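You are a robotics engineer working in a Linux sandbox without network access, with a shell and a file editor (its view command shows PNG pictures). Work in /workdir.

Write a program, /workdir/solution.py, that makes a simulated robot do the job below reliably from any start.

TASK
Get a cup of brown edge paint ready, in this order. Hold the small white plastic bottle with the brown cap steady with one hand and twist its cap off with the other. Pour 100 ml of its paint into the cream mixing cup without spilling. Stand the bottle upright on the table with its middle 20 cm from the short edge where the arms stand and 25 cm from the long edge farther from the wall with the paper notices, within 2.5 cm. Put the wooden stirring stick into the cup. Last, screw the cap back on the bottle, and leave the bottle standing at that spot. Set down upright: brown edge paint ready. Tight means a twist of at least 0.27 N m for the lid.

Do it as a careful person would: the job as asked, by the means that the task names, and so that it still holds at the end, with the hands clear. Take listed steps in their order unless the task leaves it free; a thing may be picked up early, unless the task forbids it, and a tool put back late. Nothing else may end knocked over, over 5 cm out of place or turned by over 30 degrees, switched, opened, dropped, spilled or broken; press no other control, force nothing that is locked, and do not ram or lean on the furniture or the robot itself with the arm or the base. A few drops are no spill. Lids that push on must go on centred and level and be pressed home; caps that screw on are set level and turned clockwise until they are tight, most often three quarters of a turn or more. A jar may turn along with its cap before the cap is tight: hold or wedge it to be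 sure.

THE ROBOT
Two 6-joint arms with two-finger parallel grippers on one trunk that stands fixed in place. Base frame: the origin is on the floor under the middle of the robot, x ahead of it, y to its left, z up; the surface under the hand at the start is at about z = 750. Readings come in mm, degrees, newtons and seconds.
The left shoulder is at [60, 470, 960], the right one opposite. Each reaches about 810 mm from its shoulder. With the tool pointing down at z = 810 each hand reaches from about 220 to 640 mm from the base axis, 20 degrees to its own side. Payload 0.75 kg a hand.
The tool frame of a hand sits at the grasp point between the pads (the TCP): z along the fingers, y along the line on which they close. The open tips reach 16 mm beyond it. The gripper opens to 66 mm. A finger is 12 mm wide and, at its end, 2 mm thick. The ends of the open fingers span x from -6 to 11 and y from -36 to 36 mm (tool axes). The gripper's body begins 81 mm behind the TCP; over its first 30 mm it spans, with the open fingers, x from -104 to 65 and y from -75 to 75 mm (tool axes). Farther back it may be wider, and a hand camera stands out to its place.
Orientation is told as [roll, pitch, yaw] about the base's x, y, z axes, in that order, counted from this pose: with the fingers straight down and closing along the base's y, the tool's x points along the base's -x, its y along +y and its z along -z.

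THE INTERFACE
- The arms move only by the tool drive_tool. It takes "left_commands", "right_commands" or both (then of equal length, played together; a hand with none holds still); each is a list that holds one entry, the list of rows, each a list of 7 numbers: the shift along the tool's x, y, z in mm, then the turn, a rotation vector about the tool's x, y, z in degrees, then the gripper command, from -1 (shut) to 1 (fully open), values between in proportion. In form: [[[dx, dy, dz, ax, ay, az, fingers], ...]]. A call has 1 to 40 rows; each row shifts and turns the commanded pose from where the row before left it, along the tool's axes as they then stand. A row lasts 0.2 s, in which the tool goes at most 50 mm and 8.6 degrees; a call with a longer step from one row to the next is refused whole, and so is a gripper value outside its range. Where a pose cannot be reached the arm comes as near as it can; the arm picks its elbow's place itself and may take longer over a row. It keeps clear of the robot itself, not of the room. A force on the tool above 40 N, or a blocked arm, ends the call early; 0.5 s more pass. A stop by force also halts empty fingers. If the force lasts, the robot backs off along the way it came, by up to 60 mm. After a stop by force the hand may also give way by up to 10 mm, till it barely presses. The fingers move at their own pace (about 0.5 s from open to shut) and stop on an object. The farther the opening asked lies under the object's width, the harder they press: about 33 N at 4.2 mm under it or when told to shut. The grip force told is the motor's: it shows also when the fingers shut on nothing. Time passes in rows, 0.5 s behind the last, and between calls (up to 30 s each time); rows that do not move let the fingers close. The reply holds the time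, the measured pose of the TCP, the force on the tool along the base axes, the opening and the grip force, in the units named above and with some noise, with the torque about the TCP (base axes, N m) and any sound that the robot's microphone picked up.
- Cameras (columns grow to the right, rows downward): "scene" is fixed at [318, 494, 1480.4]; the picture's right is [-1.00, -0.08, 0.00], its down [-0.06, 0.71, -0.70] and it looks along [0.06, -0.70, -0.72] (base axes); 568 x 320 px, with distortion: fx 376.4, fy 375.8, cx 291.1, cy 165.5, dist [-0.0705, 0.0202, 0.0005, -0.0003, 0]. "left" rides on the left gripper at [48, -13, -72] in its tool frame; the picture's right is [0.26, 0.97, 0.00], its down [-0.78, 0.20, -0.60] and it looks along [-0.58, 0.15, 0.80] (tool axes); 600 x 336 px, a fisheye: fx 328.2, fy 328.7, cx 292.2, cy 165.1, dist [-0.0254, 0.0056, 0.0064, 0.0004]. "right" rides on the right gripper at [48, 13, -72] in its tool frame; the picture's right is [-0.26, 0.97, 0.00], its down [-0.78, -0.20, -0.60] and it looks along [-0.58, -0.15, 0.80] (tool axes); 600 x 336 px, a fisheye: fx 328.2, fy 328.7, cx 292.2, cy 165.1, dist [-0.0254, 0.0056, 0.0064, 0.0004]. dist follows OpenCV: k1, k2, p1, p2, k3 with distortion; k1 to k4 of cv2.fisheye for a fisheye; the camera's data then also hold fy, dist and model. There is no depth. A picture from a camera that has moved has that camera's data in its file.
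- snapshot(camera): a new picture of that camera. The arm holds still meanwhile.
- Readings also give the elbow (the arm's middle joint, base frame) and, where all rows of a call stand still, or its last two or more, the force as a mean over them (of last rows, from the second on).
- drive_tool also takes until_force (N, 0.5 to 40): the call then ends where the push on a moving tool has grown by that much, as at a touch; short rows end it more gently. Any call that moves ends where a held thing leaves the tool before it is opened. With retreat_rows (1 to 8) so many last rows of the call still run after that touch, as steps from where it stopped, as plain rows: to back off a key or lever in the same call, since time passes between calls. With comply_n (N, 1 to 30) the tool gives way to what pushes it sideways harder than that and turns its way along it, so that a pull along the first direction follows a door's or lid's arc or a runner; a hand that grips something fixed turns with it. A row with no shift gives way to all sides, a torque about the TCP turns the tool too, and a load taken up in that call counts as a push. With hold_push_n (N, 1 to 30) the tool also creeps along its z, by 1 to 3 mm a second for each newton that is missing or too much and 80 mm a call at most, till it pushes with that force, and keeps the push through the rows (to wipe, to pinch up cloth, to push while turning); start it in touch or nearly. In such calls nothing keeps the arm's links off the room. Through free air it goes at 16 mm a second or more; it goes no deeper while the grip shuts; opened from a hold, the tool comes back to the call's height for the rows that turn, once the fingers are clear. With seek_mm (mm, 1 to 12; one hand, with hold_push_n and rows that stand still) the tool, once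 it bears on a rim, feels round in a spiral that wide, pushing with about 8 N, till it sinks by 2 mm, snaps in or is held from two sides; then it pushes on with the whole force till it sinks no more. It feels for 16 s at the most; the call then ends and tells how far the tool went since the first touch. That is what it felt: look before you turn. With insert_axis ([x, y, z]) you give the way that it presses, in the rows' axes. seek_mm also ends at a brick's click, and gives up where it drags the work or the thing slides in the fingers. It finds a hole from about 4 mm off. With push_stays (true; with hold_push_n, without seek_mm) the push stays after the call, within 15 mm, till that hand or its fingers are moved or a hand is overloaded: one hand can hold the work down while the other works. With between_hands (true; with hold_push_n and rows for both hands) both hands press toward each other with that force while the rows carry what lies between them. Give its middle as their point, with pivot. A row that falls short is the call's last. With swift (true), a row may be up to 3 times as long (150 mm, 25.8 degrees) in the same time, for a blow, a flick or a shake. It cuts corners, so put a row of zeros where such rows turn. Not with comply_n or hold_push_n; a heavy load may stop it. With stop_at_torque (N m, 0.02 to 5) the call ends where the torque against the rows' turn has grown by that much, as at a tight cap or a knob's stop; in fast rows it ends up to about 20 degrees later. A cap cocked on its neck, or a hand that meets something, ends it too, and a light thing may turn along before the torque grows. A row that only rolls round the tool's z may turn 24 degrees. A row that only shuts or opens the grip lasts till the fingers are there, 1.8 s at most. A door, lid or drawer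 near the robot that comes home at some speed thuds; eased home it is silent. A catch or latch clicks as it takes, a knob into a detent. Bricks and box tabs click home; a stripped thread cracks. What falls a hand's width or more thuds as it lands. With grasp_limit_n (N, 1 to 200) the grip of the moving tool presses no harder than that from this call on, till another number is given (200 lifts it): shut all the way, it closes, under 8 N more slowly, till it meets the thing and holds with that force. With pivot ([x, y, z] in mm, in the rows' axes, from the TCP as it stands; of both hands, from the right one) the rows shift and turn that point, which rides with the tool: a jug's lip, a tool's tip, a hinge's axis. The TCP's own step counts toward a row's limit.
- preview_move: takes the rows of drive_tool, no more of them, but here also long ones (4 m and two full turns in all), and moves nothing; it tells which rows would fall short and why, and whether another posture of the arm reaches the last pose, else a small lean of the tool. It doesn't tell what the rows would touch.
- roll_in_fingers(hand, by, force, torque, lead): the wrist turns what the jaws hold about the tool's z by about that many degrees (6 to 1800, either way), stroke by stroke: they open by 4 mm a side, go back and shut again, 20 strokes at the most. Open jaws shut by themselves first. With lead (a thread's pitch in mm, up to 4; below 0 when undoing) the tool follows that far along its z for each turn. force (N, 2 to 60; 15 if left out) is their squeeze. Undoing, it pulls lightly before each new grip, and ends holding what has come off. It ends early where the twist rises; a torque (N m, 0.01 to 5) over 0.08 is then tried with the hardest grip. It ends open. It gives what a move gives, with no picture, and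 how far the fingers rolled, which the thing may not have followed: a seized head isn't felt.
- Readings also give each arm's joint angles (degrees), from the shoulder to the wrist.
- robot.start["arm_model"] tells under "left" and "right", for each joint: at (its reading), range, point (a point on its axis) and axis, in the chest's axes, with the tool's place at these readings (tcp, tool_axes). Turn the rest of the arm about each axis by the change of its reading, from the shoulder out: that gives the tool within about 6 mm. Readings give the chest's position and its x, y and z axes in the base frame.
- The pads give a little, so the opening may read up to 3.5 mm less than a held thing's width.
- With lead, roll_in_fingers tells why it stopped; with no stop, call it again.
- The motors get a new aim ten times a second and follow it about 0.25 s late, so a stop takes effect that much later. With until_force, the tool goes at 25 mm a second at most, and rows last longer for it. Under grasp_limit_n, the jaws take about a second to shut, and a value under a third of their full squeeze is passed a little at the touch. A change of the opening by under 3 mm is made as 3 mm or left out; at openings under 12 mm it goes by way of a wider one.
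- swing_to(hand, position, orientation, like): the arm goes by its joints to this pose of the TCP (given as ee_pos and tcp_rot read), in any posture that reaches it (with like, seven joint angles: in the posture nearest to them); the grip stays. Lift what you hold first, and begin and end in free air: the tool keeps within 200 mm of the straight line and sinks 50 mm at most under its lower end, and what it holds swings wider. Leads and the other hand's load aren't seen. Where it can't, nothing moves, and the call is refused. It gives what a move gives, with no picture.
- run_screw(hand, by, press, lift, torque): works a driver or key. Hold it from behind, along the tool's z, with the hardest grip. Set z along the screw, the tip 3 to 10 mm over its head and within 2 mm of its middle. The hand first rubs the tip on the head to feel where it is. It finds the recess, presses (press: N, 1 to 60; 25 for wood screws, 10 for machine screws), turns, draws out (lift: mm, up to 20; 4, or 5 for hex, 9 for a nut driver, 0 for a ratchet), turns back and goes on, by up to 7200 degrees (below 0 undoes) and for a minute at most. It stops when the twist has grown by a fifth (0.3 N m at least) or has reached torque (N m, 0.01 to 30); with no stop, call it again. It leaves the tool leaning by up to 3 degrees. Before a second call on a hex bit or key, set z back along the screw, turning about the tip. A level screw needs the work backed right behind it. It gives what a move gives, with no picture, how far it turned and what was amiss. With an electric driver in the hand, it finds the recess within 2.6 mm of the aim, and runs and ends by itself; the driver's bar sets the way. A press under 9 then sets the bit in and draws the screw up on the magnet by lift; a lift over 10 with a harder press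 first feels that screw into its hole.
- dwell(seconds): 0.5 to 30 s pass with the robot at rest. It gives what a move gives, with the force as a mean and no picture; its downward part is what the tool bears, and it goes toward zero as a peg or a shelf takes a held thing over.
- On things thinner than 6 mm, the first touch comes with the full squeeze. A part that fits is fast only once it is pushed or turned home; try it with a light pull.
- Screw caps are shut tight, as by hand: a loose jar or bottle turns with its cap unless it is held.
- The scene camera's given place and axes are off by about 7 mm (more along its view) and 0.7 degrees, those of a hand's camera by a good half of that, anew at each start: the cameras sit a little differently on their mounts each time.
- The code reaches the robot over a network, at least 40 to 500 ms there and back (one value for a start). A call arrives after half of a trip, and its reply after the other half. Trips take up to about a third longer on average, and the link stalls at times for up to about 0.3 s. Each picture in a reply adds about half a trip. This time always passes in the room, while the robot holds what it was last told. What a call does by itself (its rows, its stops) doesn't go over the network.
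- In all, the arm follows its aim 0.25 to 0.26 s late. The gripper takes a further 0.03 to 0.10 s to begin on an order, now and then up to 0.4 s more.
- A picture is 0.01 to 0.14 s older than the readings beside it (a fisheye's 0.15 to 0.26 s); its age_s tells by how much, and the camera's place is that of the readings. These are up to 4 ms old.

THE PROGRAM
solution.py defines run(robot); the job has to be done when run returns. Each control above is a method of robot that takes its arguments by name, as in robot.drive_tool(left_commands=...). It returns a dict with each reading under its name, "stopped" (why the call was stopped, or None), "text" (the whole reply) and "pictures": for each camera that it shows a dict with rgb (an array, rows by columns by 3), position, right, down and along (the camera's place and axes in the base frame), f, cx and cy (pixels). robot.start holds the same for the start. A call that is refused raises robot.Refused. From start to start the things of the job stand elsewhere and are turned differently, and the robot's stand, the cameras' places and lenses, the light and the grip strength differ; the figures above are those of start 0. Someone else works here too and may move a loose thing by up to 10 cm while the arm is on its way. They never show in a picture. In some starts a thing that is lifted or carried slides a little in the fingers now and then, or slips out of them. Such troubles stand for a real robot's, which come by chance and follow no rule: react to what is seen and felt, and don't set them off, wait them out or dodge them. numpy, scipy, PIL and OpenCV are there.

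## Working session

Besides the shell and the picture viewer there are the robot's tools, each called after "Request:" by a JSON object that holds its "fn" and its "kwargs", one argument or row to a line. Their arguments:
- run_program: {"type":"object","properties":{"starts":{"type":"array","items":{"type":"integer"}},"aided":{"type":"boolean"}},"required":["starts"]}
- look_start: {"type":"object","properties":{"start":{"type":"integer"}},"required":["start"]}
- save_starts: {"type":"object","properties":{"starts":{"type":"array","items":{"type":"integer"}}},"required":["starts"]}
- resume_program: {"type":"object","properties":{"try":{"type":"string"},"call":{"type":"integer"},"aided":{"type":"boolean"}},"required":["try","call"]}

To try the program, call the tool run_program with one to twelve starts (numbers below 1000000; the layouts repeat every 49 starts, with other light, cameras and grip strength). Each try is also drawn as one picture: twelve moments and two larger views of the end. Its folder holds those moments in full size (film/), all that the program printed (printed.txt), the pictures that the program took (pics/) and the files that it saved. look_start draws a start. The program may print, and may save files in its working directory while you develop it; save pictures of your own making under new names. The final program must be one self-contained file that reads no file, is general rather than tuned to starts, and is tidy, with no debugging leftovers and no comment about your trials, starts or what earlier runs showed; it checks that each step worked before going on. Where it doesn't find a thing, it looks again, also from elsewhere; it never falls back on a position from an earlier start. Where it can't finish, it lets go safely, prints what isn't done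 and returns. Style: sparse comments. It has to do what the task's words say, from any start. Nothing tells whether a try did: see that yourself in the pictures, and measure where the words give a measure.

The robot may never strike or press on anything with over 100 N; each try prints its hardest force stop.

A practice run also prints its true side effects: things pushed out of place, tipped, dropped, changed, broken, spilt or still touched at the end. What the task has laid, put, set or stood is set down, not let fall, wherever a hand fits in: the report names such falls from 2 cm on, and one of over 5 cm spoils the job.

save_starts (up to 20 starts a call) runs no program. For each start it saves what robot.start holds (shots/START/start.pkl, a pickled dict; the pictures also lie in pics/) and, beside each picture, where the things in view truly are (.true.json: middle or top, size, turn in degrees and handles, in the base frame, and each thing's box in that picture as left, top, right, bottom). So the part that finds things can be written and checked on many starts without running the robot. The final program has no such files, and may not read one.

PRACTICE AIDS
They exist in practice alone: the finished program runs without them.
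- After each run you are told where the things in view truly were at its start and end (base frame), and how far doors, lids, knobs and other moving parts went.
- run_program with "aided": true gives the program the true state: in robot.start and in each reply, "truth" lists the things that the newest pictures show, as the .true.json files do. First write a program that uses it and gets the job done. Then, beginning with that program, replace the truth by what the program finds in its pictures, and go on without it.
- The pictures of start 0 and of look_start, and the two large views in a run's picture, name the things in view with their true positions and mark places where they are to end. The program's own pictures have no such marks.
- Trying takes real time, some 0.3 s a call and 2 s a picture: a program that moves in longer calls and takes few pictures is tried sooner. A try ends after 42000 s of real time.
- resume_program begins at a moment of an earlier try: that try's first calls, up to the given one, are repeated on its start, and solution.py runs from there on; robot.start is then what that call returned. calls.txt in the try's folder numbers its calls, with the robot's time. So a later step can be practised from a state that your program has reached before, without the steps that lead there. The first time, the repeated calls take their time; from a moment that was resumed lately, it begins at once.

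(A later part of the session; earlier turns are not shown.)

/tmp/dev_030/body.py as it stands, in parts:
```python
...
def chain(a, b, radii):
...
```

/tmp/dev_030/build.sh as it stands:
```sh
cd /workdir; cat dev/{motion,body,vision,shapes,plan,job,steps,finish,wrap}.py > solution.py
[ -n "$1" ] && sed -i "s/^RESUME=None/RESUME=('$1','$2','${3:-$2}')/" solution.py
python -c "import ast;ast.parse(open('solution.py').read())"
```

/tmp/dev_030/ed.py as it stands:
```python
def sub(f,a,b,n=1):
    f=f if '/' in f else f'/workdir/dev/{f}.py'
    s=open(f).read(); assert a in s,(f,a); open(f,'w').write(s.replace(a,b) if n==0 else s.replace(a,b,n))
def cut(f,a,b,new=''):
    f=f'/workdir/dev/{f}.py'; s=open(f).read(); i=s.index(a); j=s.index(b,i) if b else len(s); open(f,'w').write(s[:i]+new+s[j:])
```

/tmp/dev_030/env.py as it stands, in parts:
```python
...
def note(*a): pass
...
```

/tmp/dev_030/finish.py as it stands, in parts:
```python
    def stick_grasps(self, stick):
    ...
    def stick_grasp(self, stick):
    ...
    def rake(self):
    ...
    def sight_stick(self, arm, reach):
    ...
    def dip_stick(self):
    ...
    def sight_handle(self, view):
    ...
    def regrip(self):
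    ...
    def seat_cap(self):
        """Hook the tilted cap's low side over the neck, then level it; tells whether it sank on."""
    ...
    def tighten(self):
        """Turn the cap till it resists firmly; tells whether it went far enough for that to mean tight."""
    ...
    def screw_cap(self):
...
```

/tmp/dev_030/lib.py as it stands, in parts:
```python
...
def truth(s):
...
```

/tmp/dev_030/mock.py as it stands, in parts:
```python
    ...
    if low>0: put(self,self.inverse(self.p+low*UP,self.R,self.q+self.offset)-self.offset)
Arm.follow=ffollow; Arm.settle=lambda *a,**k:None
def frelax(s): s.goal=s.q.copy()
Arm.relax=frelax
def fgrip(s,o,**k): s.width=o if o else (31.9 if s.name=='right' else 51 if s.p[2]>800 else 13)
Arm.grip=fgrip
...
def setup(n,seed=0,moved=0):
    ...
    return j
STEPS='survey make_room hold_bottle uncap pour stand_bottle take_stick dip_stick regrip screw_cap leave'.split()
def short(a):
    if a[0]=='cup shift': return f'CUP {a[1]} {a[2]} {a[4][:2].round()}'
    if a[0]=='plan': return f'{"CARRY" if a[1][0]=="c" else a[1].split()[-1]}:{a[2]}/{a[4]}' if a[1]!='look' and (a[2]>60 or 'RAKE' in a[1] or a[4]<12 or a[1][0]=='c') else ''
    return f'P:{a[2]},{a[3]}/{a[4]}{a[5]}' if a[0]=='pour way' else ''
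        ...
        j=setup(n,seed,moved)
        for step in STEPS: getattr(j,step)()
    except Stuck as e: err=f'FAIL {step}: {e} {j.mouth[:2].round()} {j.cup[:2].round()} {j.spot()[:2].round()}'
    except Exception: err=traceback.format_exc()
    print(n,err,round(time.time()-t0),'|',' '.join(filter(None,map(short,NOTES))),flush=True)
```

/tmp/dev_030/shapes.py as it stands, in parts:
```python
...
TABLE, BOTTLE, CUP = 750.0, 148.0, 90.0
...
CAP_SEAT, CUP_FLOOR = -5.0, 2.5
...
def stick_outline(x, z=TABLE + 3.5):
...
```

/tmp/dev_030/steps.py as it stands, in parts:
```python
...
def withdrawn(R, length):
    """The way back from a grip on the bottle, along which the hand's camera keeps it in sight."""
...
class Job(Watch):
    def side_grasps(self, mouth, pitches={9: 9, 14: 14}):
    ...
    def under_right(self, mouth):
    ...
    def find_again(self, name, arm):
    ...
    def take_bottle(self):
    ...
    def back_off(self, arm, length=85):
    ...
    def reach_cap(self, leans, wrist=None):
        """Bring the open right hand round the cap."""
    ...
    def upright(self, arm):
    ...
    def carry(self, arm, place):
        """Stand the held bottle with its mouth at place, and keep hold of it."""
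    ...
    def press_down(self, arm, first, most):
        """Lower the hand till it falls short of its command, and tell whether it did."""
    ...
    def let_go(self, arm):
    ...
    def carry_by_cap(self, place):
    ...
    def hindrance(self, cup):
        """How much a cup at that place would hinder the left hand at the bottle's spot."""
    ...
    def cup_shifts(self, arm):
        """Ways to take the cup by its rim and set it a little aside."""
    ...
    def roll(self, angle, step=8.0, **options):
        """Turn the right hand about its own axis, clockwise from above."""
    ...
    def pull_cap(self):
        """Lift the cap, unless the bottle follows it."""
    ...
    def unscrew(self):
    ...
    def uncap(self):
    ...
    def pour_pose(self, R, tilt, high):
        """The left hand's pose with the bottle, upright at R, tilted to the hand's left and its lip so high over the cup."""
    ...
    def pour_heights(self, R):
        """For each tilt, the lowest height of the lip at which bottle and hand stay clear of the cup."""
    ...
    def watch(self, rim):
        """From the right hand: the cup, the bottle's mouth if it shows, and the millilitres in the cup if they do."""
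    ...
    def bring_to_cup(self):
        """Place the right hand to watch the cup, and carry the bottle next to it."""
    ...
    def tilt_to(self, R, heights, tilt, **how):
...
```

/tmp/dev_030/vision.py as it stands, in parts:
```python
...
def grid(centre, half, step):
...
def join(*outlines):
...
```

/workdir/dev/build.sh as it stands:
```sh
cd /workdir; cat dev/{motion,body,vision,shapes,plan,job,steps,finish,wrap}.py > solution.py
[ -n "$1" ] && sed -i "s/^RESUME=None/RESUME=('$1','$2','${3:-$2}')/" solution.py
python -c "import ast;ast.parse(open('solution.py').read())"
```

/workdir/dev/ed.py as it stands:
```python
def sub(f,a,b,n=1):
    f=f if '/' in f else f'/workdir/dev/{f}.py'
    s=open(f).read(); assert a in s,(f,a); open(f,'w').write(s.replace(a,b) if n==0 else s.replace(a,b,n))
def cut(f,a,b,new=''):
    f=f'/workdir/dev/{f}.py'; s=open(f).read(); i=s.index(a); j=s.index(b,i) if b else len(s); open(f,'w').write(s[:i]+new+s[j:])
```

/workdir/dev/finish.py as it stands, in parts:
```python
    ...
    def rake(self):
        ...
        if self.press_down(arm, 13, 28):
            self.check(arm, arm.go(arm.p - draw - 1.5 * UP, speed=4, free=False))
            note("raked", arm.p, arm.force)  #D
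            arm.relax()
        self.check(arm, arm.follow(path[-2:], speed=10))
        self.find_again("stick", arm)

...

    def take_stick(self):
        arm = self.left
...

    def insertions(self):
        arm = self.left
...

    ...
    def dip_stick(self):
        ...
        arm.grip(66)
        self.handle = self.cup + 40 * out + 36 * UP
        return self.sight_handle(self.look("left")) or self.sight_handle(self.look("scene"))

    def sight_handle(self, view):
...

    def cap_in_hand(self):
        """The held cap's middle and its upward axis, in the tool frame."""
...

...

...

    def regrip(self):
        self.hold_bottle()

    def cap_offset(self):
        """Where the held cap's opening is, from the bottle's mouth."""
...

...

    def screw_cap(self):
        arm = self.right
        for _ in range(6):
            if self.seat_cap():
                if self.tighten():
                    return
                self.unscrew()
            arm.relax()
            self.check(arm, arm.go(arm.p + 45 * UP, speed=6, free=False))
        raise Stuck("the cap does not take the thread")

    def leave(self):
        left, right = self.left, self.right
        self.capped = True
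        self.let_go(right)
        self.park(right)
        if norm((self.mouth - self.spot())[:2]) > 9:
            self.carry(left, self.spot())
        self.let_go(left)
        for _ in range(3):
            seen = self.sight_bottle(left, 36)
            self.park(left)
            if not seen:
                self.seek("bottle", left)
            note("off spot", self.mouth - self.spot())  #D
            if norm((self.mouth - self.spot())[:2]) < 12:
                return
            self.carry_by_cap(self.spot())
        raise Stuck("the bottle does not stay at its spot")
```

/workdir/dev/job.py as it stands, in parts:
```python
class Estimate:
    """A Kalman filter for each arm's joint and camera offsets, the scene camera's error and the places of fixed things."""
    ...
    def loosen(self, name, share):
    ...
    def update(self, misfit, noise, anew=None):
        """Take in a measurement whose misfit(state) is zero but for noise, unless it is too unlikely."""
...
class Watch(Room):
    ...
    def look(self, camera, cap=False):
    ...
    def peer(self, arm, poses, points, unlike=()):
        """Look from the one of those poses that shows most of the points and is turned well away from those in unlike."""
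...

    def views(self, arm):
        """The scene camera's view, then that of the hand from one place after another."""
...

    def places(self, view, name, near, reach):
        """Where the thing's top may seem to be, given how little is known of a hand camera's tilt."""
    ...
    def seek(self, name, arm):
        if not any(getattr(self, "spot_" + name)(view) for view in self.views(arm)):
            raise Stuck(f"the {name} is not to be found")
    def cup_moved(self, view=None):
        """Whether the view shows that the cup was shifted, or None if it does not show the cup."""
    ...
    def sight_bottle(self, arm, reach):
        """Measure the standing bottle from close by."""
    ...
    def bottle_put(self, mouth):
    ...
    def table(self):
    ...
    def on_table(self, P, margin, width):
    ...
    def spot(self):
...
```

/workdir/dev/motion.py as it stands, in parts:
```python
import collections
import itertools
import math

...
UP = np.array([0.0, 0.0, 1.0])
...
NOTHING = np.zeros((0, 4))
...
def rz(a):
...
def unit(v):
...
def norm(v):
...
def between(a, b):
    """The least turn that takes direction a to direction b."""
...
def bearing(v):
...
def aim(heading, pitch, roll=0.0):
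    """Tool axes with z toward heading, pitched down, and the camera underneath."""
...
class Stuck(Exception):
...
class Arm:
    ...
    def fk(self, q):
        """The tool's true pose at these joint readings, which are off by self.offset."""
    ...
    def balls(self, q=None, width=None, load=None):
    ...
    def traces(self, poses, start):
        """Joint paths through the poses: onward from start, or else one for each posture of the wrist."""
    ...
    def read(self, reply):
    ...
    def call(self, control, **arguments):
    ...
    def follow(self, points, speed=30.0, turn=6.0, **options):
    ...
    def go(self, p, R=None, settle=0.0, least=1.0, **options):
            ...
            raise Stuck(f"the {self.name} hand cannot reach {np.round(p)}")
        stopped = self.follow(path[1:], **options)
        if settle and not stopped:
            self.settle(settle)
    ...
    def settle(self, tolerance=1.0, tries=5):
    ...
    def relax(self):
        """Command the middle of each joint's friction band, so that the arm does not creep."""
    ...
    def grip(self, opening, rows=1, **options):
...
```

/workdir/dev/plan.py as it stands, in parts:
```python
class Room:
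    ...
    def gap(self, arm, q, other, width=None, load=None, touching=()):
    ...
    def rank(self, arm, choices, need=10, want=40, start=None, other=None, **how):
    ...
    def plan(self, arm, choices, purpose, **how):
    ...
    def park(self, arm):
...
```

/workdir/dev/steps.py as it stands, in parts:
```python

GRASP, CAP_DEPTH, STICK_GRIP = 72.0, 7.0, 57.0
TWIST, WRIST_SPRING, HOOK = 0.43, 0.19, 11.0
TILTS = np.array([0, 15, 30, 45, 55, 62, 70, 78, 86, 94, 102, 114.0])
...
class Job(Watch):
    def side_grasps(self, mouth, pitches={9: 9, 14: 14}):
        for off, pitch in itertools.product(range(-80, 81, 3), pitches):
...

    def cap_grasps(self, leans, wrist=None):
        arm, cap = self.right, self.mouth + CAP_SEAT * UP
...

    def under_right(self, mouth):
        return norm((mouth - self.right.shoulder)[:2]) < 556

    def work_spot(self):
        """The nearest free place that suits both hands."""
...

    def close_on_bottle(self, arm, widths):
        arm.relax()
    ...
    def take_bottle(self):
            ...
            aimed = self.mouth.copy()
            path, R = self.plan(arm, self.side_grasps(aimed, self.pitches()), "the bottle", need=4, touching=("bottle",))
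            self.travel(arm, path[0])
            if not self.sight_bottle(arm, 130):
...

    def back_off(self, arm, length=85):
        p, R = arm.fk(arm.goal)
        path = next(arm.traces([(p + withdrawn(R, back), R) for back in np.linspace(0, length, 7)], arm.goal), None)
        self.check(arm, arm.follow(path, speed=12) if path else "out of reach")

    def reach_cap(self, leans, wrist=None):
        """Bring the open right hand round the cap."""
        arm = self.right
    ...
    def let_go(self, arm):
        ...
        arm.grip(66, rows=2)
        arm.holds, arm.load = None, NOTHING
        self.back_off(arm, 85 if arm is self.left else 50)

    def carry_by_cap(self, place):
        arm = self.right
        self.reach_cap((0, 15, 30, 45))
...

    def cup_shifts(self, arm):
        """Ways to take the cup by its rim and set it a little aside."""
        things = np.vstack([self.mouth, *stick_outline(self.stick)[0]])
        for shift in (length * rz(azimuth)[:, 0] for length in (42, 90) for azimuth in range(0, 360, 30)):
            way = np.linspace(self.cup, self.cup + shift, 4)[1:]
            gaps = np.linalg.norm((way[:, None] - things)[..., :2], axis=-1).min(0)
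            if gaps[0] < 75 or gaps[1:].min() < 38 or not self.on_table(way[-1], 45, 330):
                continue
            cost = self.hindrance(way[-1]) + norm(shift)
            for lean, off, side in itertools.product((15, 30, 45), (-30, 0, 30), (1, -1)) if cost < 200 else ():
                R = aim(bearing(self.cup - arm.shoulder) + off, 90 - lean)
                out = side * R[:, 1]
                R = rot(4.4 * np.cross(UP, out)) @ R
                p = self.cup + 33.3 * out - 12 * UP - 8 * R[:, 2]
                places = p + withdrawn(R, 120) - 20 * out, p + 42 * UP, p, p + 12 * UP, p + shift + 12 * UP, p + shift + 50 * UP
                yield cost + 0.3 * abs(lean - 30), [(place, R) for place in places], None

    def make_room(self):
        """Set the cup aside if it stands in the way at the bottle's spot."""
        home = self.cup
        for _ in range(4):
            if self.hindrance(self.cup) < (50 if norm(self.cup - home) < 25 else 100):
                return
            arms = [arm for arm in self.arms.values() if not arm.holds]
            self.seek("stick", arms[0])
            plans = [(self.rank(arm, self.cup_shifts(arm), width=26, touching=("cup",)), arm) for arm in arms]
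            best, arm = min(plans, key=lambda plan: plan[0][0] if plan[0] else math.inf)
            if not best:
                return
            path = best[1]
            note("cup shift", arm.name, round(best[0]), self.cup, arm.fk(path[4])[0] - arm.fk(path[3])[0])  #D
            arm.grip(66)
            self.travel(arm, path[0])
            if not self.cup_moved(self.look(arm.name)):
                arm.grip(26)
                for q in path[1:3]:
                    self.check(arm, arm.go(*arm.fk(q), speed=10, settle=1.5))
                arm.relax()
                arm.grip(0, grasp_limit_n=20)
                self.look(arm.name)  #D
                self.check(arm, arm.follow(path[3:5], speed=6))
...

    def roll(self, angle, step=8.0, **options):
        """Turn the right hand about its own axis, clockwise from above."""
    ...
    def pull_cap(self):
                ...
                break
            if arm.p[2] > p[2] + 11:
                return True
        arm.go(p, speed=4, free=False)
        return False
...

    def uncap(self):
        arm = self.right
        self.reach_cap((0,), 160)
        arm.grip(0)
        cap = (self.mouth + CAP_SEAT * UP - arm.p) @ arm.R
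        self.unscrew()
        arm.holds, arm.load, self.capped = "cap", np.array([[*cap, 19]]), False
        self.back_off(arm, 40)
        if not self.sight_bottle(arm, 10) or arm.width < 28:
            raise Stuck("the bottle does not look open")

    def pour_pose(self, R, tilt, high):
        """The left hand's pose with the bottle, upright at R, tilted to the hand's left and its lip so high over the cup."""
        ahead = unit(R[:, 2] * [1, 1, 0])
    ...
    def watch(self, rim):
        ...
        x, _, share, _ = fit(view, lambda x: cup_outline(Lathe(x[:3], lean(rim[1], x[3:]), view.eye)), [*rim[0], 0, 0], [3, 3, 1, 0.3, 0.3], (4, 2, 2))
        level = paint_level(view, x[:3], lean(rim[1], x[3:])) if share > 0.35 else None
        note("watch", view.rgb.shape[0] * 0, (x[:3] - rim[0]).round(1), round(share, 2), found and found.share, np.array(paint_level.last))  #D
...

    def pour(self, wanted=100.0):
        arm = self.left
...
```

```bash
cd /workdir; cat > /tmp/e2.py <<'E'
import sys; sys.path.insert(0,'/workdir/dev')
from ed import *
sub('motion','''        stopped = self.follow(path[1:], **options)
        if settle''','''        stopped = self.follow(path, **options)
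        if settle''')
cut('steps','''    def side_grasps''','''    def cap_grasps''','''    def side_grasps(self, mouth, pitches):
        """Level grips of the left hand on the bottle; pitches holds a cost for each pitch of the hand."""
        for off, pitch in itertools.product(range(-80, 81, 3), pitches):
            R = aim(bearing(mouth - self.left.shoulder) + off, pitch)
            yield 0.1 * abs(off) + pitches[pitch], [(mouth - GRASP * UP + withdrawn(R, back), R) for back in (85, 48, 20, -5)], R

    def grasp_cost(self, mouth, pitches=PITCHES):
        best = self.rank(self.left, self.side_grasps(mouth, dict(zip(pitches, pitches))), need=6, width=66, load=NOTHING, touching=("bottle", "arm"))
        return best[0] if best else 200

''')
sub('steps','''GRASP, CAP_DEPTH, STICK_GRIP = 72.0, 7.0, 57.0''','''GRASP, PITCHES, CAP_DEPTH, STICK_GRIP = 72.0, (9, 14), 7.0, 57.0''')
sub('steps','''            path, R = self.plan(arm, self.side_grasps(aimed, self.pitches()), "the bottle", need=4, touching=("bottle",))
''','''            # The hand's pitch on the bottle stays till that stands at its spot, so it has to suit the spot, too.
            pitches = {pitch: self.grasp_cost(self.spot(), [pitch]) for pitch in PITCHES}
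            path, R = self.plan(arm, self.side_grasps(aimed, pitches), "the bottle", need=4, touching=("bottle",))
''')
cut('steps','''    def work_spot''','''    def close_on_bottle''','''    def free_places(self, near):
        """Places on the table that are clear of the cup, the stick and the bottle's spot, the nearest first."""
        places = grid([*near[:2], TABLE], [240, 240, 0], 12)
        away = lambda point: np.linalg.norm((places - point)[:, :2], axis=1)
        good = self.on_table(places, 60, 330) & (away(self.cup) > 105) & (away(self.spot()) > 40)
        if self.handle is None and self.left.holds != "stick":
            self.seek("stick", self.right)
            good &= np.all([away(point) > 45 for point in stick_outline(self.stick)[0]], 0)
        order = np.argsort(away(near) + np.maximum(0, 160 - away(self.cup)))
        return places[order[good[order]]]

    def work_spot(self):
        """The nearest free place for the bottle's mouth that suits both hands."""
        for place in self.free_places(self.mouth) + BOTTLE * UP:
            if self.under_right(place, 16) and norm((place - self.left.shoulder)[:2]) < 735 and self.grasp_cost(place) < 42:
                return place
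        raise Stuck("there is no free place for the bottle")

''')
sub('steps','''    def under_right(self, mouth):
        return norm((mouth - self.right.shoulder)[:2]) < 556
''','''    def under_right(self, mouth, margin=0):
        return norm((mouth - self.right.shoulder)[:2]) < 556 - margin
''')
cut('steps','''    def back_off''','''    def reach_cap''','''    def back_off(self, arm, length=85):
        p, R = arm.fk(arm.goal)
        poses = [(p + withdrawn(R, back), R) for back in np.linspace(0, length, 7)]
        path = next((path for n in (7, 6, 5, 4) for path in arm.traces(poses[:n], arm.goal)), None)
        self.check(arm, arm.follow(path, speed=12) if path else "out of reach")

''')
cut('steps','''    def cup_shifts''','''    def roll(self''','''    def cup_shifts(self, arm):
        """Ways to take the cup by its rim and set it a little aside."""
        things = np.vstack([self.mouth, *stick_outline(self.stick)[0]])
        for shift in (length * rz(azimuth)[:, 0] for length in (35, 90) for azimuth in range(0, 360, 30)):
            way = np.linspace(self.cup, self.cup + shift, 4)[1:]
            gaps = np.linalg.norm((way[:, None] - things)[..., :2], axis=-1).min(0)
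            if gaps[0] < 75 or gaps[1:].min() < 38 or not self.on_table(way[-1], 45, 330):
                continue
            cost = self.hindrance(way[-1]) + norm(shift)
            for lean, off, side in itertools.product((15, 30, 45), (-30, 0, 30), (1, -1)) if cost < 200 else ():
                R = aim(bearing(self.cup - arm.shoulder) + off, 90 - lean)
                out = side * R[:, 1]
                p = self.cup + 33.3 * out - 12 * UP - 8 * R[:, 2]
                places = p + withdrawn(R, 120) - 20 * out, p + 42 * UP, p, p + 7 * UP, p + shift + 7 * UP, p + shift, p + shift + 50 * UP
                yield cost + 0.3 * abs(lean - 30), [(place, R) for place in places], shift

    def shift_cup(self, arm, path, shift):
        arm.grip(66)
        self.travel(arm, path[0])
        if self.cup_moved(self.look(arm.name)):
            return
        arm.grip(26)
        for q in path[1:3]:
            self.check(arm, arm.go(*arm.fk(q), speed=10, settle=1.5))
        arm.relax()
        level = arm.p[2]
        try:
            arm.grip(0, grasp_limit_n=20)
            self.look(arm.name)  #D
            self.check(arm, arm.follow(path[3:5], speed=5))
            self.check(arm, arm.go([*arm.fk(path[5])[0][:2], level], speed=3, settle=1.5))
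            self.look(arm.name)  #D
        finally:
            arm.relax()
            arm.grip(26, rows=3, grasp_limit_n=200)
        self.check(arm, arm.go(*arm.fk(path[6]), speed=8))
        arm.grip(66)
        self.cup = self.cup + shift
        self.known.loosen("cup", 1)

    def make_room(self):
        """Set the cup aside, by less than 5 cm if that will do, where it leaves the left hand no way to the bottle's spot."""
        for _ in range(4):
            if self.hindrance(self.cup) < (64 if norm(self.cup - self.cup_home) < 15 else 150):
                return
            arms = [arm for arm in self.arms.values() if not arm.holds]
            self.seek("stick", arms[0])
            plans = [(self.rank(arm, self.cup_shifts(arm), width=26, touching=("cup",)), arm) for arm in arms]
            best, arm = min(plans, key=lambda plan: plan[0][0] if plan[0] else math.inf)
            if not best:
                return
            note("cup shift", arm.name, round(best[0]), self.cup, best[2])  #D
            self.shift_cup(arm, *best[1:])
            self.find_again("cup", arm)

    def hold_bottle(self):
        """End with the left hand holding the bottle on the table, where the right hand can stand over it."""
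        arm, place = self.left, None
        if not arm.holds:
            if self.capped and self.grasp_cost(self.mouth) > 52:
                self.carry_by_cap(self.work_spot())
            place = None if self.under_right(self.mouth) else self.work_spot()
            self.take_bottle()
        if not self.under_right(self.mouth) or self.bottle_lifted():
            self.carry(arm, self.work_spot() if place is None else place)

    def bottle_lifted(self):
        return norm(self.left.p + self.left.R @ self.left.mouth - self.mouth) > 15

''')
cut('steps','''    def uncap(self):''','''    def pour_pose''','''    def uncap(self):
        arm = self.right
        self.hold_bottle()
        if self.capped:
            self.reach_cap((0,), 160)
            arm.grip(0)
            arm.holds, arm.load = "thread", np.array([[*(self.mouth + CAP_SEAT * UP - arm.p) @ arm.R, 19]])
            self.unscrew()
            self.back_off(arm, 40)
            if not self.sight_bottle(arm, 10):
                raise Stuck("the bottle does not look open")

''')
sub('steps','''            if arm.p[2] > p[2] + 11:
                return True
''','''            if arm.p[2] > p[2] + 11 and arm.width > 28:
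                arm.holds, self.capped = "cap", False
                return True
''')
sub('steps','''if share > 0.35 else None''','''if share > 0.55 else None''')
cut('steps','''    def pour(self, wanted''',None,'''    def approach_cup(self, R, heights, rim):
        """Tilt the bottle till its lip is over the cup, short of pouring; gives the tilt and the millilitres in the cup."""
        arm = self.left
        for tilt in (30, 45, 52):
            self.tilt_to(R, heights, tilt, speed=12, turn=4)
            arm.settle(2.0)
            offset, poured = self.watch(rim)
            if offset is not None:
                note("cup from lip", arm.p + arm.R @ arm.mouth - offset - self.cup)  #D
                self.cup = arm.p + arm.R @ arm.mouth - offset
        if poured is None:
            raise Stuck("the inside of the cup is not in sight")
        return tilt, poured

    def dose(self, R, heights, rim, tilt, poured):
        """Tilt on as the paint rises, till nearly enough has run; gives the tilt and the millilitres last seen."""
        arm, blind = self.left, 0
        history = [(arm.reply["clock"], poured)]
        while True:
            earlier = history[max(0, len(history) - 3)]
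            flow = (poured - earlier[1]) / max(history[-1][0] - earlier[0], 1)
            note("pour", arm.reply["clock"], round(tilt, 1), round(poured, 1), round(flow, 1))  #D
            if poured + 0.7 * flow + 1.5 >= DOSE or blind > 1 or (tilt >= TILTS[-1] and flow < 0.2) or len(history) > 150:
                return tilt, poured
            # The paint is thick: what it has yet to give at this tilt is some seconds' flow.
            more = np.clip(0.45 * (DOSE - poured - 2.5 * flow), 2, 11)
            tilt = min(tilt + 3, np.interp(more - np.interp(tilt, *HELD_ML), -HELD_ML[1], HELD_ML[0]))
            self.tilt_to(R, heights, tilt, speed=12, turn=4)
            offset, seen = self.watch(rim)
            if offset is not None:
                self.cup[:2] += 0.4 * np.clip(arm.p + arm.R @ arm.mouth - offset - self.cup, -6, 6)[:2]
            blind = blind + 1 if seen is None else 0
            poured = max(poured - 2, seen or 0)
            history.append((arm.reply["clock"], poured))

    def pour(self):
        if not self.left.holds:
            self.take_bottle()
        R, heights, rim = self.bring_to_cup()
        try:
            tilt, poured = self.approach_cup(R, heights, rim)
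            for _ in range(4):
                tilt, poured = self.dose(R, heights, rim, tilt, poured)
                self.tilt_to(R, heights, max(tilt - 22, 50), speed=25, turn=8)
                self.left.call("dwell", seconds=3)
                seen = [ml for ml in (self.watch(rim)[1] for _ in range(3)) if ml is not None]
                note("poured", seen)  #D
                if not seen:
                    raise Stuck("the paint in the cup is not in sight")
                poured = np.median(seen)
                if poured > DOSE - 4 or tilt >= TILTS[-1]:
                    break
                tilt -= 3
                self.tilt_to(R, heights, tilt, speed=12, turn=4)
        finally:
            self.tilt_to(R, heights, 0, speed=14, turn=4)
        if abs(poured - DOSE) > 10:
            self.faults.append(f"the cup holds about {poured:.0f} ml instead of {DOSE:.0f}")

    def off_spot(self):
        return norm((self.mouth - self.spot())[:2])

    def set_down(self, place):
        """Stand the bottle at place with the left hand, let go and see where it stands."""
        arm = self.left
        if norm((self.mouth - place)[:2]) > 9 or self.bottle_lifted():
            self.carry(arm, place)
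        self.let_go(arm)
        if not self.sight_bottle(arm, 36):
            self.find_again("bottle", arm)
        note("spot", place, self.mouth)  #D

    def stand_bottle(self):
        self.park(self.right)
        self.cup_moved()
        if self.hindrance(self.cup) > 150:
            if self.left.holds:
                self.set_down(self.work_spot())
            self.make_room()
        for allowed in (13, 16, 20):
            if not self.left.holds:
                self.take_bottle()
            self.set_down(self.spot())
            if self.off_spot() < allowed:
                return
        raise Stuck("the bottle does not stay at its spot")
''')
sub('steps','''TWIST, WRIST_SPRING, HOOK = 0.43, 0.19, 11.0''','''DOSE, TWIST, WRIST_SPRING, HOOK = 100.0, 0.43, 0.19, 11.0''')
# ---- finish
sub('finish','''arm.go(arm.p - draw - 1.5 * UP, speed=4, free=False))''','''arm.go(arm.p - draw - 1.5 * UP, least=0.4, speed=4, free=False))''')
sub('finish','''        self.check(arm, arm.follow(path[-2:], speed=10))
        self.find_again("stick", arm)''','''        self.check(arm, arm.go(arm.p + 6 * unit(draw) + 70 * UP, least=0.4, speed=8, free=False))
        self.find_again("stick", arm)''')
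cut('finish','''    def take_stick''','''    def insertions''','''    def pinch_stick(self, way):
        """From over the stick, go down round its end, grip and lift; tells whether the hand has it."""
        arm = self.left
        for stage, high in ((2, 0), (3, 10)):
            p, R = next(poses for _, poses, tag in self.stick_grasps(self.stick) if tag == way)[stage]
            self.check(arm, arm.go(p + high * UP, R, speed=10, settle=1.0))
            if stage == 2 and not self.sight_stick(arm, 20):
                break
        else:
            if self.press_down(arm, 13, 28):
                self.check(arm, arm.go(arm.p - 1.5 * UP, least=0, speed=4, free=False))
                arm.grip(0)
                note("stick width", arm.width, arm.force, arm.p - p)  #D
                along = rz(self.stick[2] + way[0])[:, 0]
                arm.tip, arm.along = (np.array([*self.stick[:2], arm.p[2] - p[2] + TABLE + 2]) + 75 * along - arm.p) @ arm.R, along @ arm.R
                arm.up = UP @ arm.R
                if 9 < arm.width < 17 and not arm.go(arm.fk(arm.goal)[0] + 70 * UP, speed=8, free=False) and arm.width > 9:
                    arm.holds, arm.load = "stick", chain(arm.tip - 7 * arm.along, arm.tip - 143 * arm.along, [8] * 10)
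                    return True
        arm.grip(32)
        self.check(arm, arm.go([*arm.p[:2], TABLE + 110], least=0.4, speed=12, free=False))
        return False

    def take_stick(self):
        arm = self.left
        self.seek("stick", arm)
        note("stick", self.stick)  #D
        for _ in range(7):
            grasp = self.stick_grasp(self.stick)
            if not grasp:
                self.rake()
                continue
            note("plan", "the stick", round(grasp[0]), "gap", round(self.last_gap), grasp[2])  #D
            arm.grip(32)
            self.travel(arm, grasp[1][0])
            aimed = self.stick.copy()
            if self.sight_stick(arm, 110):
                if norm(self.stick - aimed) > 25:
                    continue
                if self.pinch_stick(grasp[2]):
                    return
            self.find_again("stick", arm)
        raise Stuck("the stick could not be picked up")

''')
sub('finish','''        self.handle = self.cup + 40 * out + 36 * UP
        return self.sight_handle(self.look("left")) or self.sight_handle(self.look("scene"))
''','''        self.handle = self.cup + 40 * out + 36 * UP
''')
sub('finish','''        arm.holds, arm.load = None, NOTHING
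        p = arm.fk(arm.goal)[0]
        self.check(arm, arm.go(p - 35 * R[:, 2], speed=6))
        self.check(arm, arm.go(p - 50 * R[:, 2] + 50 * UP, speed=12))
''','''        arm.holds, arm.load = None, NOTHING
        p = arm.fk(arm.goal)[0]
        self.check(arm, arm.go(p - 35 * R[:, 2], least=0.6, speed=6))
        self.check(arm, arm.go(p - 50 * R[:, 2] + 50 * UP, least=0, speed=12))
''')
sub('finish','''    def cap_in_hand(self):''','''    def stir(self):
        """Put the stick into the cup, unless it is seen there already."""
        arm = self.left
        for _ in range(3):
            if self.handle is None:
                if not arm.holds:
                    self.take_stick()
                self.dip_stick()
            if self.sight_handle(self.look(arm.name)) or any(map(self.sight_handle, self.views(arm))):
                return
            self.handle = None
        raise Stuck("the stick does not stay in the cup")

    def cap_in_hand(self):''')
cut('finish','''    def regrip(self):''','''    def cap_offset''')
cut('finish','''    def screw_cap''',None,'''    def screw_cap(self):
        arm = self.right
        self.uncap()
        if not arm.holds:
            raise Stuck("the cap is lost")
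        for _ in range(5):
            if self.seat_cap():
                arm.holds = "thread"
                if self.tighten():
                    self.capped = True
                    return
                if arm.holds == "thread":
                    self.unscrew()
            arm.relax()
            self.check(arm, arm.go(arm.p + 45 * UP, speed=6, free=False))
        raise Stuck("the cap does not take the thread")

    def leave(self):
        left, right = self.left, self.right
        if right.holds:
            self.let_go(right)
        self.park(right)
        if left.holds:
            self.set_down(self.spot())
        self.park(left)
        for allowed in (12, 15, 20):
            if self.off_spot() < allowed:
                return
            self.carry_by_cap(self.spot())
        raise Stuck("the bottle does not stay at its spot")

    def recover(self):
        """See what the hands still hold, and draw them back unless that is the bottle."""
        left, right = self.left, self.right
        lost = [arm.holds for arm in (left, right) if arm.width < 6]
        for arm in (right, left):
            arm.relax()
            if arm.width < 6:
                arm.holds, arm.load = None, NOTHING
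        if right.holds == "bottle":
            self.press_down(right, 3, 150)
            self.bottle_put(right.p + right.R @ right.mouth)
            self.let_go(right)
        if right.holds == "thread" and not (left.holds and self.pull_cap()):
            self.capped = True
            self.let_go(right)
        for arm in (right, left):
            if arm.holds == "bottle":
                continue
            if not arm.holds and arm.fingers < -0.9:
                arm.grip(min(66, arm.width + 20))
            if self.gap(arm, arm.q, arm.other.balls()) < 15:
                self.back_off(arm, 60)
            self.park(arm)
            if not arm.holds:
                arm.grip(66)
        if self.cup_home is not None and "bottle" in (*lost, left.holds or "bottle") and left.holds != "bottle":
            self.seek("bottle", right if left.holds else left)

    def attempt(self, step):
        for self.setbacks in range(4):
            try:
                if self.setbacks:
                    self.recover()
                step()
                return True
            except Exception as trouble:
                print(f"{step.__name__}: {trouble}")
                note("TROUBLE", traceback.format_exc()[-700:])  #D
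        return False

    def lay_down(self, arm):
        """Put the stick or the cap on a free part of the table."""
        level = between(arm.R @ arm.up, UP) @ arm.R
        places = [place for place in self.free_places(arm.p)[::5] if norm((place - self.mouth)[:2]) > 110][:30]
        choices = [(0, [(place + high * UP, rz(turn) @ level) for high in (100, 35, 10)], None) for place in places for turn in range(0, 360, 45)]
        path, _ = self.plan(arm, choices, "a free place", need=5, touching=("table",))
        self.travel(arm, path[0])
        self.check(arm, arm.follow(path[1:2], speed=10))
        self.press_down(arm, 12, 45)
        self.let_go(arm)

    def give_up(self):
        left = self.left
        if left.holds == "bottle":
            self.set_down(self.work_spot() if self.bottle_lifted() and self.hindrance(self.cup) > 150 else self.spot())
        for arm in self.arms.values():
            if arm.holds:
                self.lay_down(arm)
            self.park(arm)


def run(robot):
    job = Job(robot)
    steps = {job.survey: "find the bottle, the cup and the spot", job.make_room: "clear the way to the spot",
             job.uncap: "twist the cap off", job.pour: "pour 100 ml into the cup", job.stand_bottle: "stand the bottle at its spot",
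             job.stir: "put the stick into the cup", job.screw_cap: "screw the cap back on", job.leave: "leave the bottle at its spot"}
    undone = list(itertools.dropwhile(job.attempt, steps))
    if undone:
        job.attempt(job.give_up)
    for fault in job.faults + [steps[step] for step in undone]:
        print("Not done:", fault)
    if not undone and not job.faults:
        print("Brown edge paint ready.")
''')
sub('steps','''            arm.holds, arm.load = "thread", np.array([[*(self.mouth + CAP_SEAT * UP - arm.p) @ arm.R, 19]])
''','''            arm.holds, arm.up, arm.load = "thread", UP @ arm.R, np.array([[*(self.mouth + CAP_SEAT * UP - arm.p) @ arm.R, 19]])
''')
E
python /tmp/e2.py; grep -n '"cap"' dev/{motion,plan,job,steps,finish}.py
```

```text
dev/job.py:266:    if arm.holds == "cap" and not but_cap:
dev/steps.py:288:                arm.holds, self.capped = "cap", False
```

```bash
cd /workdir; cat > /tmp/e3.py <<'E'
import sys; sys.path.insert(0,'/workdir/dev')
from ed import *
cut('job','''    def views(self, arm):''','''    def places(self''','''    def scan(self, shows, arm):
        """Whether shows(view) holds for the scene camera, or else for the hand's camera at one place or another."""
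        if shows(self.look("scene")):
            return True
        found = False
        for place in ((420, -60), (350, 80), (560, 60), (560, -140), (340, -200)):
            with contextlib.suppress(Stuck):
                target = np.array([*place, TABLE + 50])
                poses = self.viewpoints(arm, target, (300, 360), (60, 75), range(0, 360, 30))
                found = found or bool(shows(self.peer(arm, poses, grid(target, [120, 120, 0], 40))))
        self.park(arm)
        return found

''')
sub('job','''        if not any(getattr(self, "spot_" + name)(view) for view in self.views(arm)):''','''        if not self.scan(getattr(self, "spot_" + name), arm):''')
sub('motion','import collections\n','import collections\nimport contextlib\n')
sub('steps','''        if self.handle is None and self.left.holds != "stick":
            self.seek("stick", self.right)
''','''        if self.handle is None and self.left.holds != "stick" and self.scan(self.spot_stick, self.right):
''')
sub('steps','''            self.carry(arm, place)
        self.let_go(arm)
        if not self.sight_bottle(arm, 36):''','''            self.carry(arm, place)
        else:
            self.press_down(arm, 6, 30)
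        self.let_go(arm)
        if not self.sight_bottle(arm, 36):''')
cut('steps','''        for allowed in (13, 16, 20):''','''        raise Stuck("the bottle does not stay at its spot")''','''        for allowed in (13, 13, 16, 20):
            if not self.left.holds:
                if self.off_spot() < allowed:
                    return
                self.take_bottle()
            self.set_down(self.spot())
''')
sub('finish','''        arm = self.left
        self.seek("stick", arm)
        note("stick", self.stick)  #D
''','''        arm = self.left
        note("stick", self.stick)  #D
''')
sub('finish','''        arm.holds, arm.load = None, NOTHING
        p = arm.fk(arm.goal)[0]
        self.check(arm, arm.go(p - 35''','''        arm.holds, arm.load, self.handle = None, NOTHING, self.cup + 40 * out + 36 * UP
        p = arm.fk(arm.goal)[0]
        self.check(arm, arm.go(p - 35''')
sub('finish','''        arm.grip(66)
        self.handle = self.cup + 40 * out + 36 * UP
''','''        arm.grip(66)
''')
cut('finish','''    def stir(self):''','''    def cap_in_hand''','''    def put_stick_in(self):
        arm = self.left
        if not arm.holds and self.scan(self.spot_stick, arm):
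            self.handle = None
            self.take_stick()
        if arm.holds:
            self.dip_stick()
        if not self.sight_handle(self.look("left")) and not self.scan(self.sight_handle, arm):
            raise Stuck("the stick is not seen in the cup")

''')
sub('finish','job.stir','job.put_stick_in')
cut('finish','''        for arm in (right, left):
            if arm.holds == "bottle":''','''    def attempt''','''        for arm in (right, left):
            if arm.holds == "bottle":
                continue
            if not arm.holds and arm.fingers < -0.9:
                arm.grip(min(66, arm.width + 20))
            if arm.holds and arm.p[2] < TABLE + 220:
                arm.go(arm.p + 110 * UP, least=0, speed=10, free=False)
            elif arm.p[2] < TABLE + 220:
                self.back_off(arm, 60)
            self.park(arm)
            if not arm.holds:
                arm.grip(66)
        if "bottle" in lost:
            self.seek("bottle", left)

''')
sub('finish','''        left = self.left
        if left.holds == "bottle":
            self.set_down(''','''        with contextlib.suppress(Stuck):
            self.recover()
        if self.left.holds == "bottle":
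            self.set_down(''')
E
python /tmp/e3.py
cat > dev/wrap.py <<'E'


import pickle,glob,traceback,time
np.set_printoptions(precision=2,suppress=True,linewidth=200)
RESUME=None
class Log:
    def __init__(s,robot,n=0):
        s.r=robot; s.Refused=robot.Refused; s.start=robot.start; s.n=n; s.log={}; s.clock=0; s.truth={}; s.keep('start',{},robot.start)
    def keep(s,name,k,o):
        s.log[s.n]=(name,k,{**o,'pictures':{c:{a:b for a,b in p.items() if a!='rgb'} for c,p in o.get('pictures',{}).items()}})
        s.clock=o.get('clock',s.clock)
        for t in o.get('truth',[]): s.truth[t['name']]=t
    def __getattr__(s,name):
        def g(**k):
            s.n+=1; o=getattr(s.r,name)(**k); s.keep(name,k,o)
            if o.get('stopped'): note('STOPPED',name,o['stopped'])
            if o.get('sound'): note('SOUND',o['sound'])
            if name=='snapshot' and o.get('truth'):
                NOTES.append('      '+k['camera']+' truth '+' '.join(f"{t['name'].split()[-1]}{[round(v) for v in t['centre']]}/{round(t.get('tilt',0))}" for t in o['truth'] if t['name'] in('brown paint bottle','lid','mixing cup','stirring stick')))
            return o
        return g
NOTES=[]; LOG=None; MARKS={}
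def note(*a): NOTES.append(f'#{LOG.n} {LOG.clock:.0f}s '+' '.join(str(round(float(x),2)) if isinstance(x,(float,np.floating)) else str(x) for x in a).replace('array',''))
def state(j): return pickle.dumps(({k:(v.__dict__ if k=='known' else v) for k,v in j.__dict__.items() if k not in('robot','left','right','arms')},[{k:v for k,v in a.__dict__.items() if k not in('robot','other','reply')} for a in(j.left,j.right)],LOG.n))
_init,_attempt,_run=Job.__init__,Job.attempt,run
def init(job,robot):
    if not RESUME: return _init(job,robot)
    d,arms,LOG.n=pickle.loads(pickle.load(open(f'/workdir/runs/{RESUME[0]}/marks.pkl','rb'))[RESUME[1]])
    job.__dict__.update(d); job.known=Estimate(); job.known.__dict__.update(d['known']); job.robot=LOG; job.left,job.right=Arm.__new__(Arm),Arm.__new__(Arm); job.arms=dict(left=job.left,right=job.right)
    for a,o,s in zip((job.left,job.right),(job.right,job.left),arms): a.__dict__.update(s); a.robot=LOG; a.other=o; a.reply={'clock':0,'stopped':None}
    pics=pickle.load(open(f'/workdir/runs/{RESUME[0]}/log.pkl','rb'))[0][2]['pictures']
    LOG.start={**robot.start,'pictures':{c:{**p,'rgb':np.zeros((320,568,3) if c=='scene' else (336,600,3),np.uint8)} for c,p in pics.items()}}
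def attempt(job,step):
    name=step.__name__
    if RESUME and not MARKS and name!=RESUME[-1]: return True
    MARKS[name]=state(job); note('=====',name); print(name,LOG.n,end='; ')
    return _attempt(job,step)
Job.__init__,Job.attempt=init,attempt
def run(robot):
    global LOG
    LOG=Log(robot); t0=time.process_time()
    try: _run(LOG)
    finally:
        note('cpu',time.process_time()-t0)
        pickle.dump(LOG.log,open('log.pkl','wb')); pickle.dump(MARKS,open('marks.pkl','wb')); open('notes.txt','w').write('\n'.join(NOTES)+'\n')
E
python - <<'E'
import sys; sys.path.insert(0,'/workdir/dev')
from ed import *
sub('mock',"STEPS='survey make_room hold_bottle uncap pour stand_bottle take_stick dip_stick regrip screw_cap leave'.split()","STEPS='survey make_room uncap pour stand_bottle put_stick_in screw_cap leave'.split()")
sub('mock',"        for step in STEPS: getattr(j,step)()\n    except Stuck as e:","        for step in STEPS:\n            if not j.attempt(getattr(j,step)): raise Stuck('gave up')\n        if seed==9: j.left.holds=None; j.give_up()\n    except Stuck as e:")
sub('mock',"Arm.follow=ffollow;","Arm.follow=ffollow; Arm.call=lambda *a,**k:None;")
sub('mock',"    if a[0]=='plan':","    if a[0]=='TROUBLE' and 'Stuck' not in a[1]: return a[1]\n    if a[0]=='plan':")
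sub('mock',"def fgrip(s,o,**k): s.width=","def fgrip(s,o,**k): s.fingers=o/33-1; s.width=")
E
bash dev/build.sh; (OMP_NUM_THREADS=1 python dev/mock.py "range(0,49,2)" 2 > /tmp/m0.txt &  OMP_NUM_THREADS=1 python dev/mock.py "range(1,49,2)" 2 > /tmp/m1.txt; wait); cat /tmp/m0.txt /tmp/m1.txt | grep -v "^[0-9]*  [0-9]* | " | cut -c1-200; grep -h "CUP\|RAKE" /tmp/m?.txt | cut -c1-220
```

```text
put_stick_in: the left hand finds no clear way to the RAKE
put_stick_in: the left hand finds no clear way to the RAKE
put_stick_in: the left hand finds no clear way to the RAKE
put_stick_in: the left hand finds no clear way to the RAKE
36 FAIL put_stick_in: gave up [ 450. -140.] [498.  24.] [ 450. -140.] 4 | P:24,23/40(300, 210, 16) CARRY:46/23
pour: there is no way to pour and watch
pour: there is no way to pour and watch
pour: there is no way to pour and watch
pour: there is no way to pour and watch
9 FAIL pour: gave up [366. -66.] [591. -82.] [450. -90.] 4 | 
pour: there is no way to pour and watch
pour: there is no way to pour and watch
pour: there is no way to pour and watch
pour: there is no way to pour and watch
25 FAIL pour: gave up [ 367. -208.] [406.  16.] [ 400. -140.] 4 | bottle:78/40
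leave: the left hand cannot reach [ 452. -141.  820.]
leave: the left hand cannot reach [ 452. -141.  820.]
leave: the left hand cannot reach [ 452. -141.  820.]
leave: the left hand cannot reach [ 452. -141.  820.]
33 FAIL leave: gave up [ 450. -140.] [483.  -2.] [ 450. -140.] 6 | CUP left 91 [30. 17.] CARRY:6/40 bottle:66/40 P:25,18/40(315, 210, 10) CARRY:73/17 bottle:84/31
12  7 | CUP left 81 [18. 30.] bottle:68/40 P:30,25/40(330, 210, 18) CARRY:39/23 RAKE:72/20 bottle:64/24
24  5 | CARRY:6/40 P:26,24/40(300, 210, 16) CARRY:32/23 RAKE:31/40
put_stick_in: the left hand finds no clear way to the RAKE
put_stick_in: the left hand finds no clear way to the RAKE
put_stick_in: the left hand finds no clear way to the RAKE
put_stick_in: the left hand finds no clear way to the RAKE
44  5 | P:30,24/40(285, 210, 20) CARRY:24/23 RAKE:50/20
21  5 | CARRY:6/40 P:26,27/40(300, 210, 18) CARRY:23/23 RAKE:47/28
33 FAIL leave: gave up [ 450. -140.] [483.  -2.] [ 450. -140.] 6 | CUP left 91 [30. 17.] CARRY:6/40 bottle:66/40 P:25,18/40(315, 210, 10) CARRY:73/17 bottle:84/31
```

```bash
cd /workdir; mkdir -p /tmp/old && cp /tmp/dev_030/*.py /tmp/old/ && sed -i 's#/workdir/dev#/tmp/old#g' /tmp/old/env.py /tmp/old/mock.py && OMP_NUM_THREADS=1 python /tmp/old/mock.py "[9,25,33,36]" 2 | cut -c1-220
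```

```text
9 FAIL pour: there is no way to pour and watch [366. -66.] [591. -82.] [450. -90.] 3 | 
25 FAIL stand_bottle: the left hand finds no clear way to carry the bottle [ 367. -208.] [443.  37.] [ 400. -140.] 5 | CUP left 68 [36. 21.] P:41,16/40(315, 210, 8)
33  6 | CUP left 91 [36. 21.] CARRY:6/40 P:25,18/40(315, 210, 10) CARRY:63/20 bottle:70/38
36 FAIL take_stick: the left hand finds no clear way to the RAKE [ 450. -140.] [498.  24.] [ 450. -140.] 4 | P:24,23/40(300, 210, 16) CARRY:46/23
```

```bash
cd /workdir; cat > dev/mockall.sh <<'E'
# usage: mockall.sh "seeds" [moved]
cd /workdir; export OMP_NUM_THREADS=1
for s in $1; do python dev/mock.py "range(0,49,2)" $s $2 > /tmp/m_${s}_0.txt & python dev/mock.py "range(1,49,2)" $s $2 > /tmp/m_${s}_1.txt; wait; echo seed $s; cat /tmp/m_${s}_?.txt | awk '/^[a-z_]+: /{if(!m)m=$0; n++; next} {if(n||/FAIL/) print substr($0,1,150), "<<", n, m; n=0; m=""}'; done
E
bash dev/mockall.sh "1 3 4"
```

```text
seed 1
33 FAIL leave: gave up [ 450. -140.] [463.  17.] [ 450. -140.] 6 | CUP left 94 [18. 30.] CARRY:6/40 bottle:72/40 P:25,16/40(315, 210, 8) CARRY:84/32 b << 4 leave: the left hand cannot reach [ 452. -141.  820.]
seed 3
25 FAIL pour: gave up [ 361. -204.] [410.  19.] [ 400. -140.] 4 | bottle:71/40 << 4 pour: there is no way to pour and watch
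seed 4
28 FAIL pour: gave up [ 427. -148.] [454.  17.] [400. -90.] 4 | CARRY:7/40 bottle:62/40 << 4 pour: there is no way to pour and watch
36 FAIL put_stick_in: gave up [ 450. -140.] [497.  21.] [ 450. -140.] 4 | P:24,23/40(300, 210, 16) CARRY:51/23 << 4 put_stick_in: the left hand finds no clear way to the RAKE
```

```bash
cd /workdir; cat > dev/q6.py <<'E'
import sys; A=sys.argv[1:]; sys.argv=sys.argv[:1]; __name__='x'
exec(open('/workdir/dev/mock.py').read())
for n,seed in eval(A[0]):
    j=setup(n,seed)
    for s in STEPS[:3]: getattr(j,s)()
    L=j.left; j.park(j.right); print(n,seed,'q',L.goal.round(),'off',L.offset.round(1),'cup',j.cup,'pitch',round(math.degrees(math.asin(-L.R[2,2]))))
    level=j.upright(L); H=j.pour_heights(level); out=[]
    for turn in range(-100,101,5):
        R=rz(turn)@level; poses=[j.pour_pose(R,*at) for at in zip(TILTS,H)]
        carries=[(*c,None) for c in j.carries(L,poses[0][0]+R@L.mouth,turn)]
        tr=sum(len(list(L.traces(c[1],L.goal))) for c in carries)
        carry=j.rank(L,carries,start=L.goal,touching=('arm','table'))
        free=j.rank(L,[(0,poses,None)],touching=('arm','table','cup'))
        pour=carry and j.rank(L,[(0,poses,None)],start=carry[1][-1],touching=('arm','table','cup'))
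        if tr or free: out.append(f"{turn}:t{tr}{'c' if carry else ''}{'P' if pour else ''}{('f'+str(free[1][0][3:].round())+str(free[1][-1][3:].round())) if free and turn%20==0 else 'f' if free else ''}")
    print('  ',' '.join(out))
E
OMP_NUM_THREADS=1 python dev/q6.py "[(9,2),(25,2),(25,3),(28,4)]"
```

```text
9 2 q [-60.  50.  98.  -5. -51.   0.] off [-0.9 -1.2  1.4  2.8  1.7  0.8] cup [590.56 -82.29 840.  ] pitch 9
   -35:t2c -30:t2c -25:t2c -20:t2c -15:t2c -10:t2c -5:t2c 0:t2c 5:t2c 10:t1c
25 2 q [ -68.   66.   55.  151.   24. -158.] off [-0.5 -0.4  0.8  0.6 -4.2  3. ] cup [406.22  16.47 840.  ] pitch 14
   -75:t0f -70:t0f -65:t0f -60:t0f[-86.  80. 139.][-89. 105.  15.] -55:t0f -50:t0f -45:t0f -40:t0f[ 67. -58. -31.][  75.  -82. -152.] -35:t0f -30:t0f -25:t0f -20:t0f[ 31. -49. -17.][  50.  -73. -139.] -15:t0f -10:t0f -5:t0f 0:t0f[ -9. -43.   1.][  20.  -67. -125.] 5:t0f 10:t2cf 15:t2cf 20:t2cf[-48. -43.  25.][ -12.  -64. -111.] 25:t2cf 30:t2cf 35:t2cf 40:t2cf[-79. -52.  47.][-42. -64. -94.] 45:t2cf 50:t2cf 55:t2cf 60:t2cf[-99. -68.  67.][-66. -70. -75.]
25 3 q [ -69.   65.   59.  145.   27. -151.] off [-0.2  0.  -1.4 -2.  -5.4  3.1] cup [409.61  18.58 840.  ] pitch 14
   -75:t0f -70:t0f -65:t0f -60:t0f[ 94. -69. -40.][  92.  -93. -164.] -55:t0f -50:t0f -45:t0f -40:t0f[ 66. -56. -29.][  75.  -80. -151.] -35:t0f -30:t0f -25:t0f -20:t0f[ 30. -47. -15.][  50.  -71. -137.] -15:t0f -10:t0f -5:t0f 0:t0f[-11. -41.   3.][  19.  -65. -124.] 5:t2cf 10:t2cf 15:t2cf 20:t2cf[-50. -42.  27.][ -13.  -62. -109.] 25:t2cf 30:t2cf 35:t2cf 40:t2cf[-80. -52.  50.][-42. -63. -92.] 45:t2cf 50:t2cf 55:t2cf
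28 4 q [ -70.   64.   55.  106.   41. -125.] off [ 0.9  1.6 -0.2  1.  -2.6  3.2] cup [453.6   16.79 840.  ] pitch 14
   -90:t0f -85:t0f -80:t0f[-90.  75. 136.][-93.  99.  11.] -75:t0f -70:t0f -65:t0f -60:t0f[ 62. -55. -33.][  70.  -79. -154.] -55:t0f -50:t0f -45:t0f -40:t0f[ 25. -45. -17.][  45.  -70. -140.] -35:t0f -30:t0f -25:t0f -20:t0f[-16. -39.   6.][  14.  -64. -124.] -15:t2cf -10:t2cf -5:t2cf 0:t2cf[-57. -42.  33.][ -18.  -61. -107.] 5:t2cf 10:t2cf 15:t2cf 20:t2cf[-87. -54.  57.][-48. -62. -88.] 25:t2cf 30:t2cf
```

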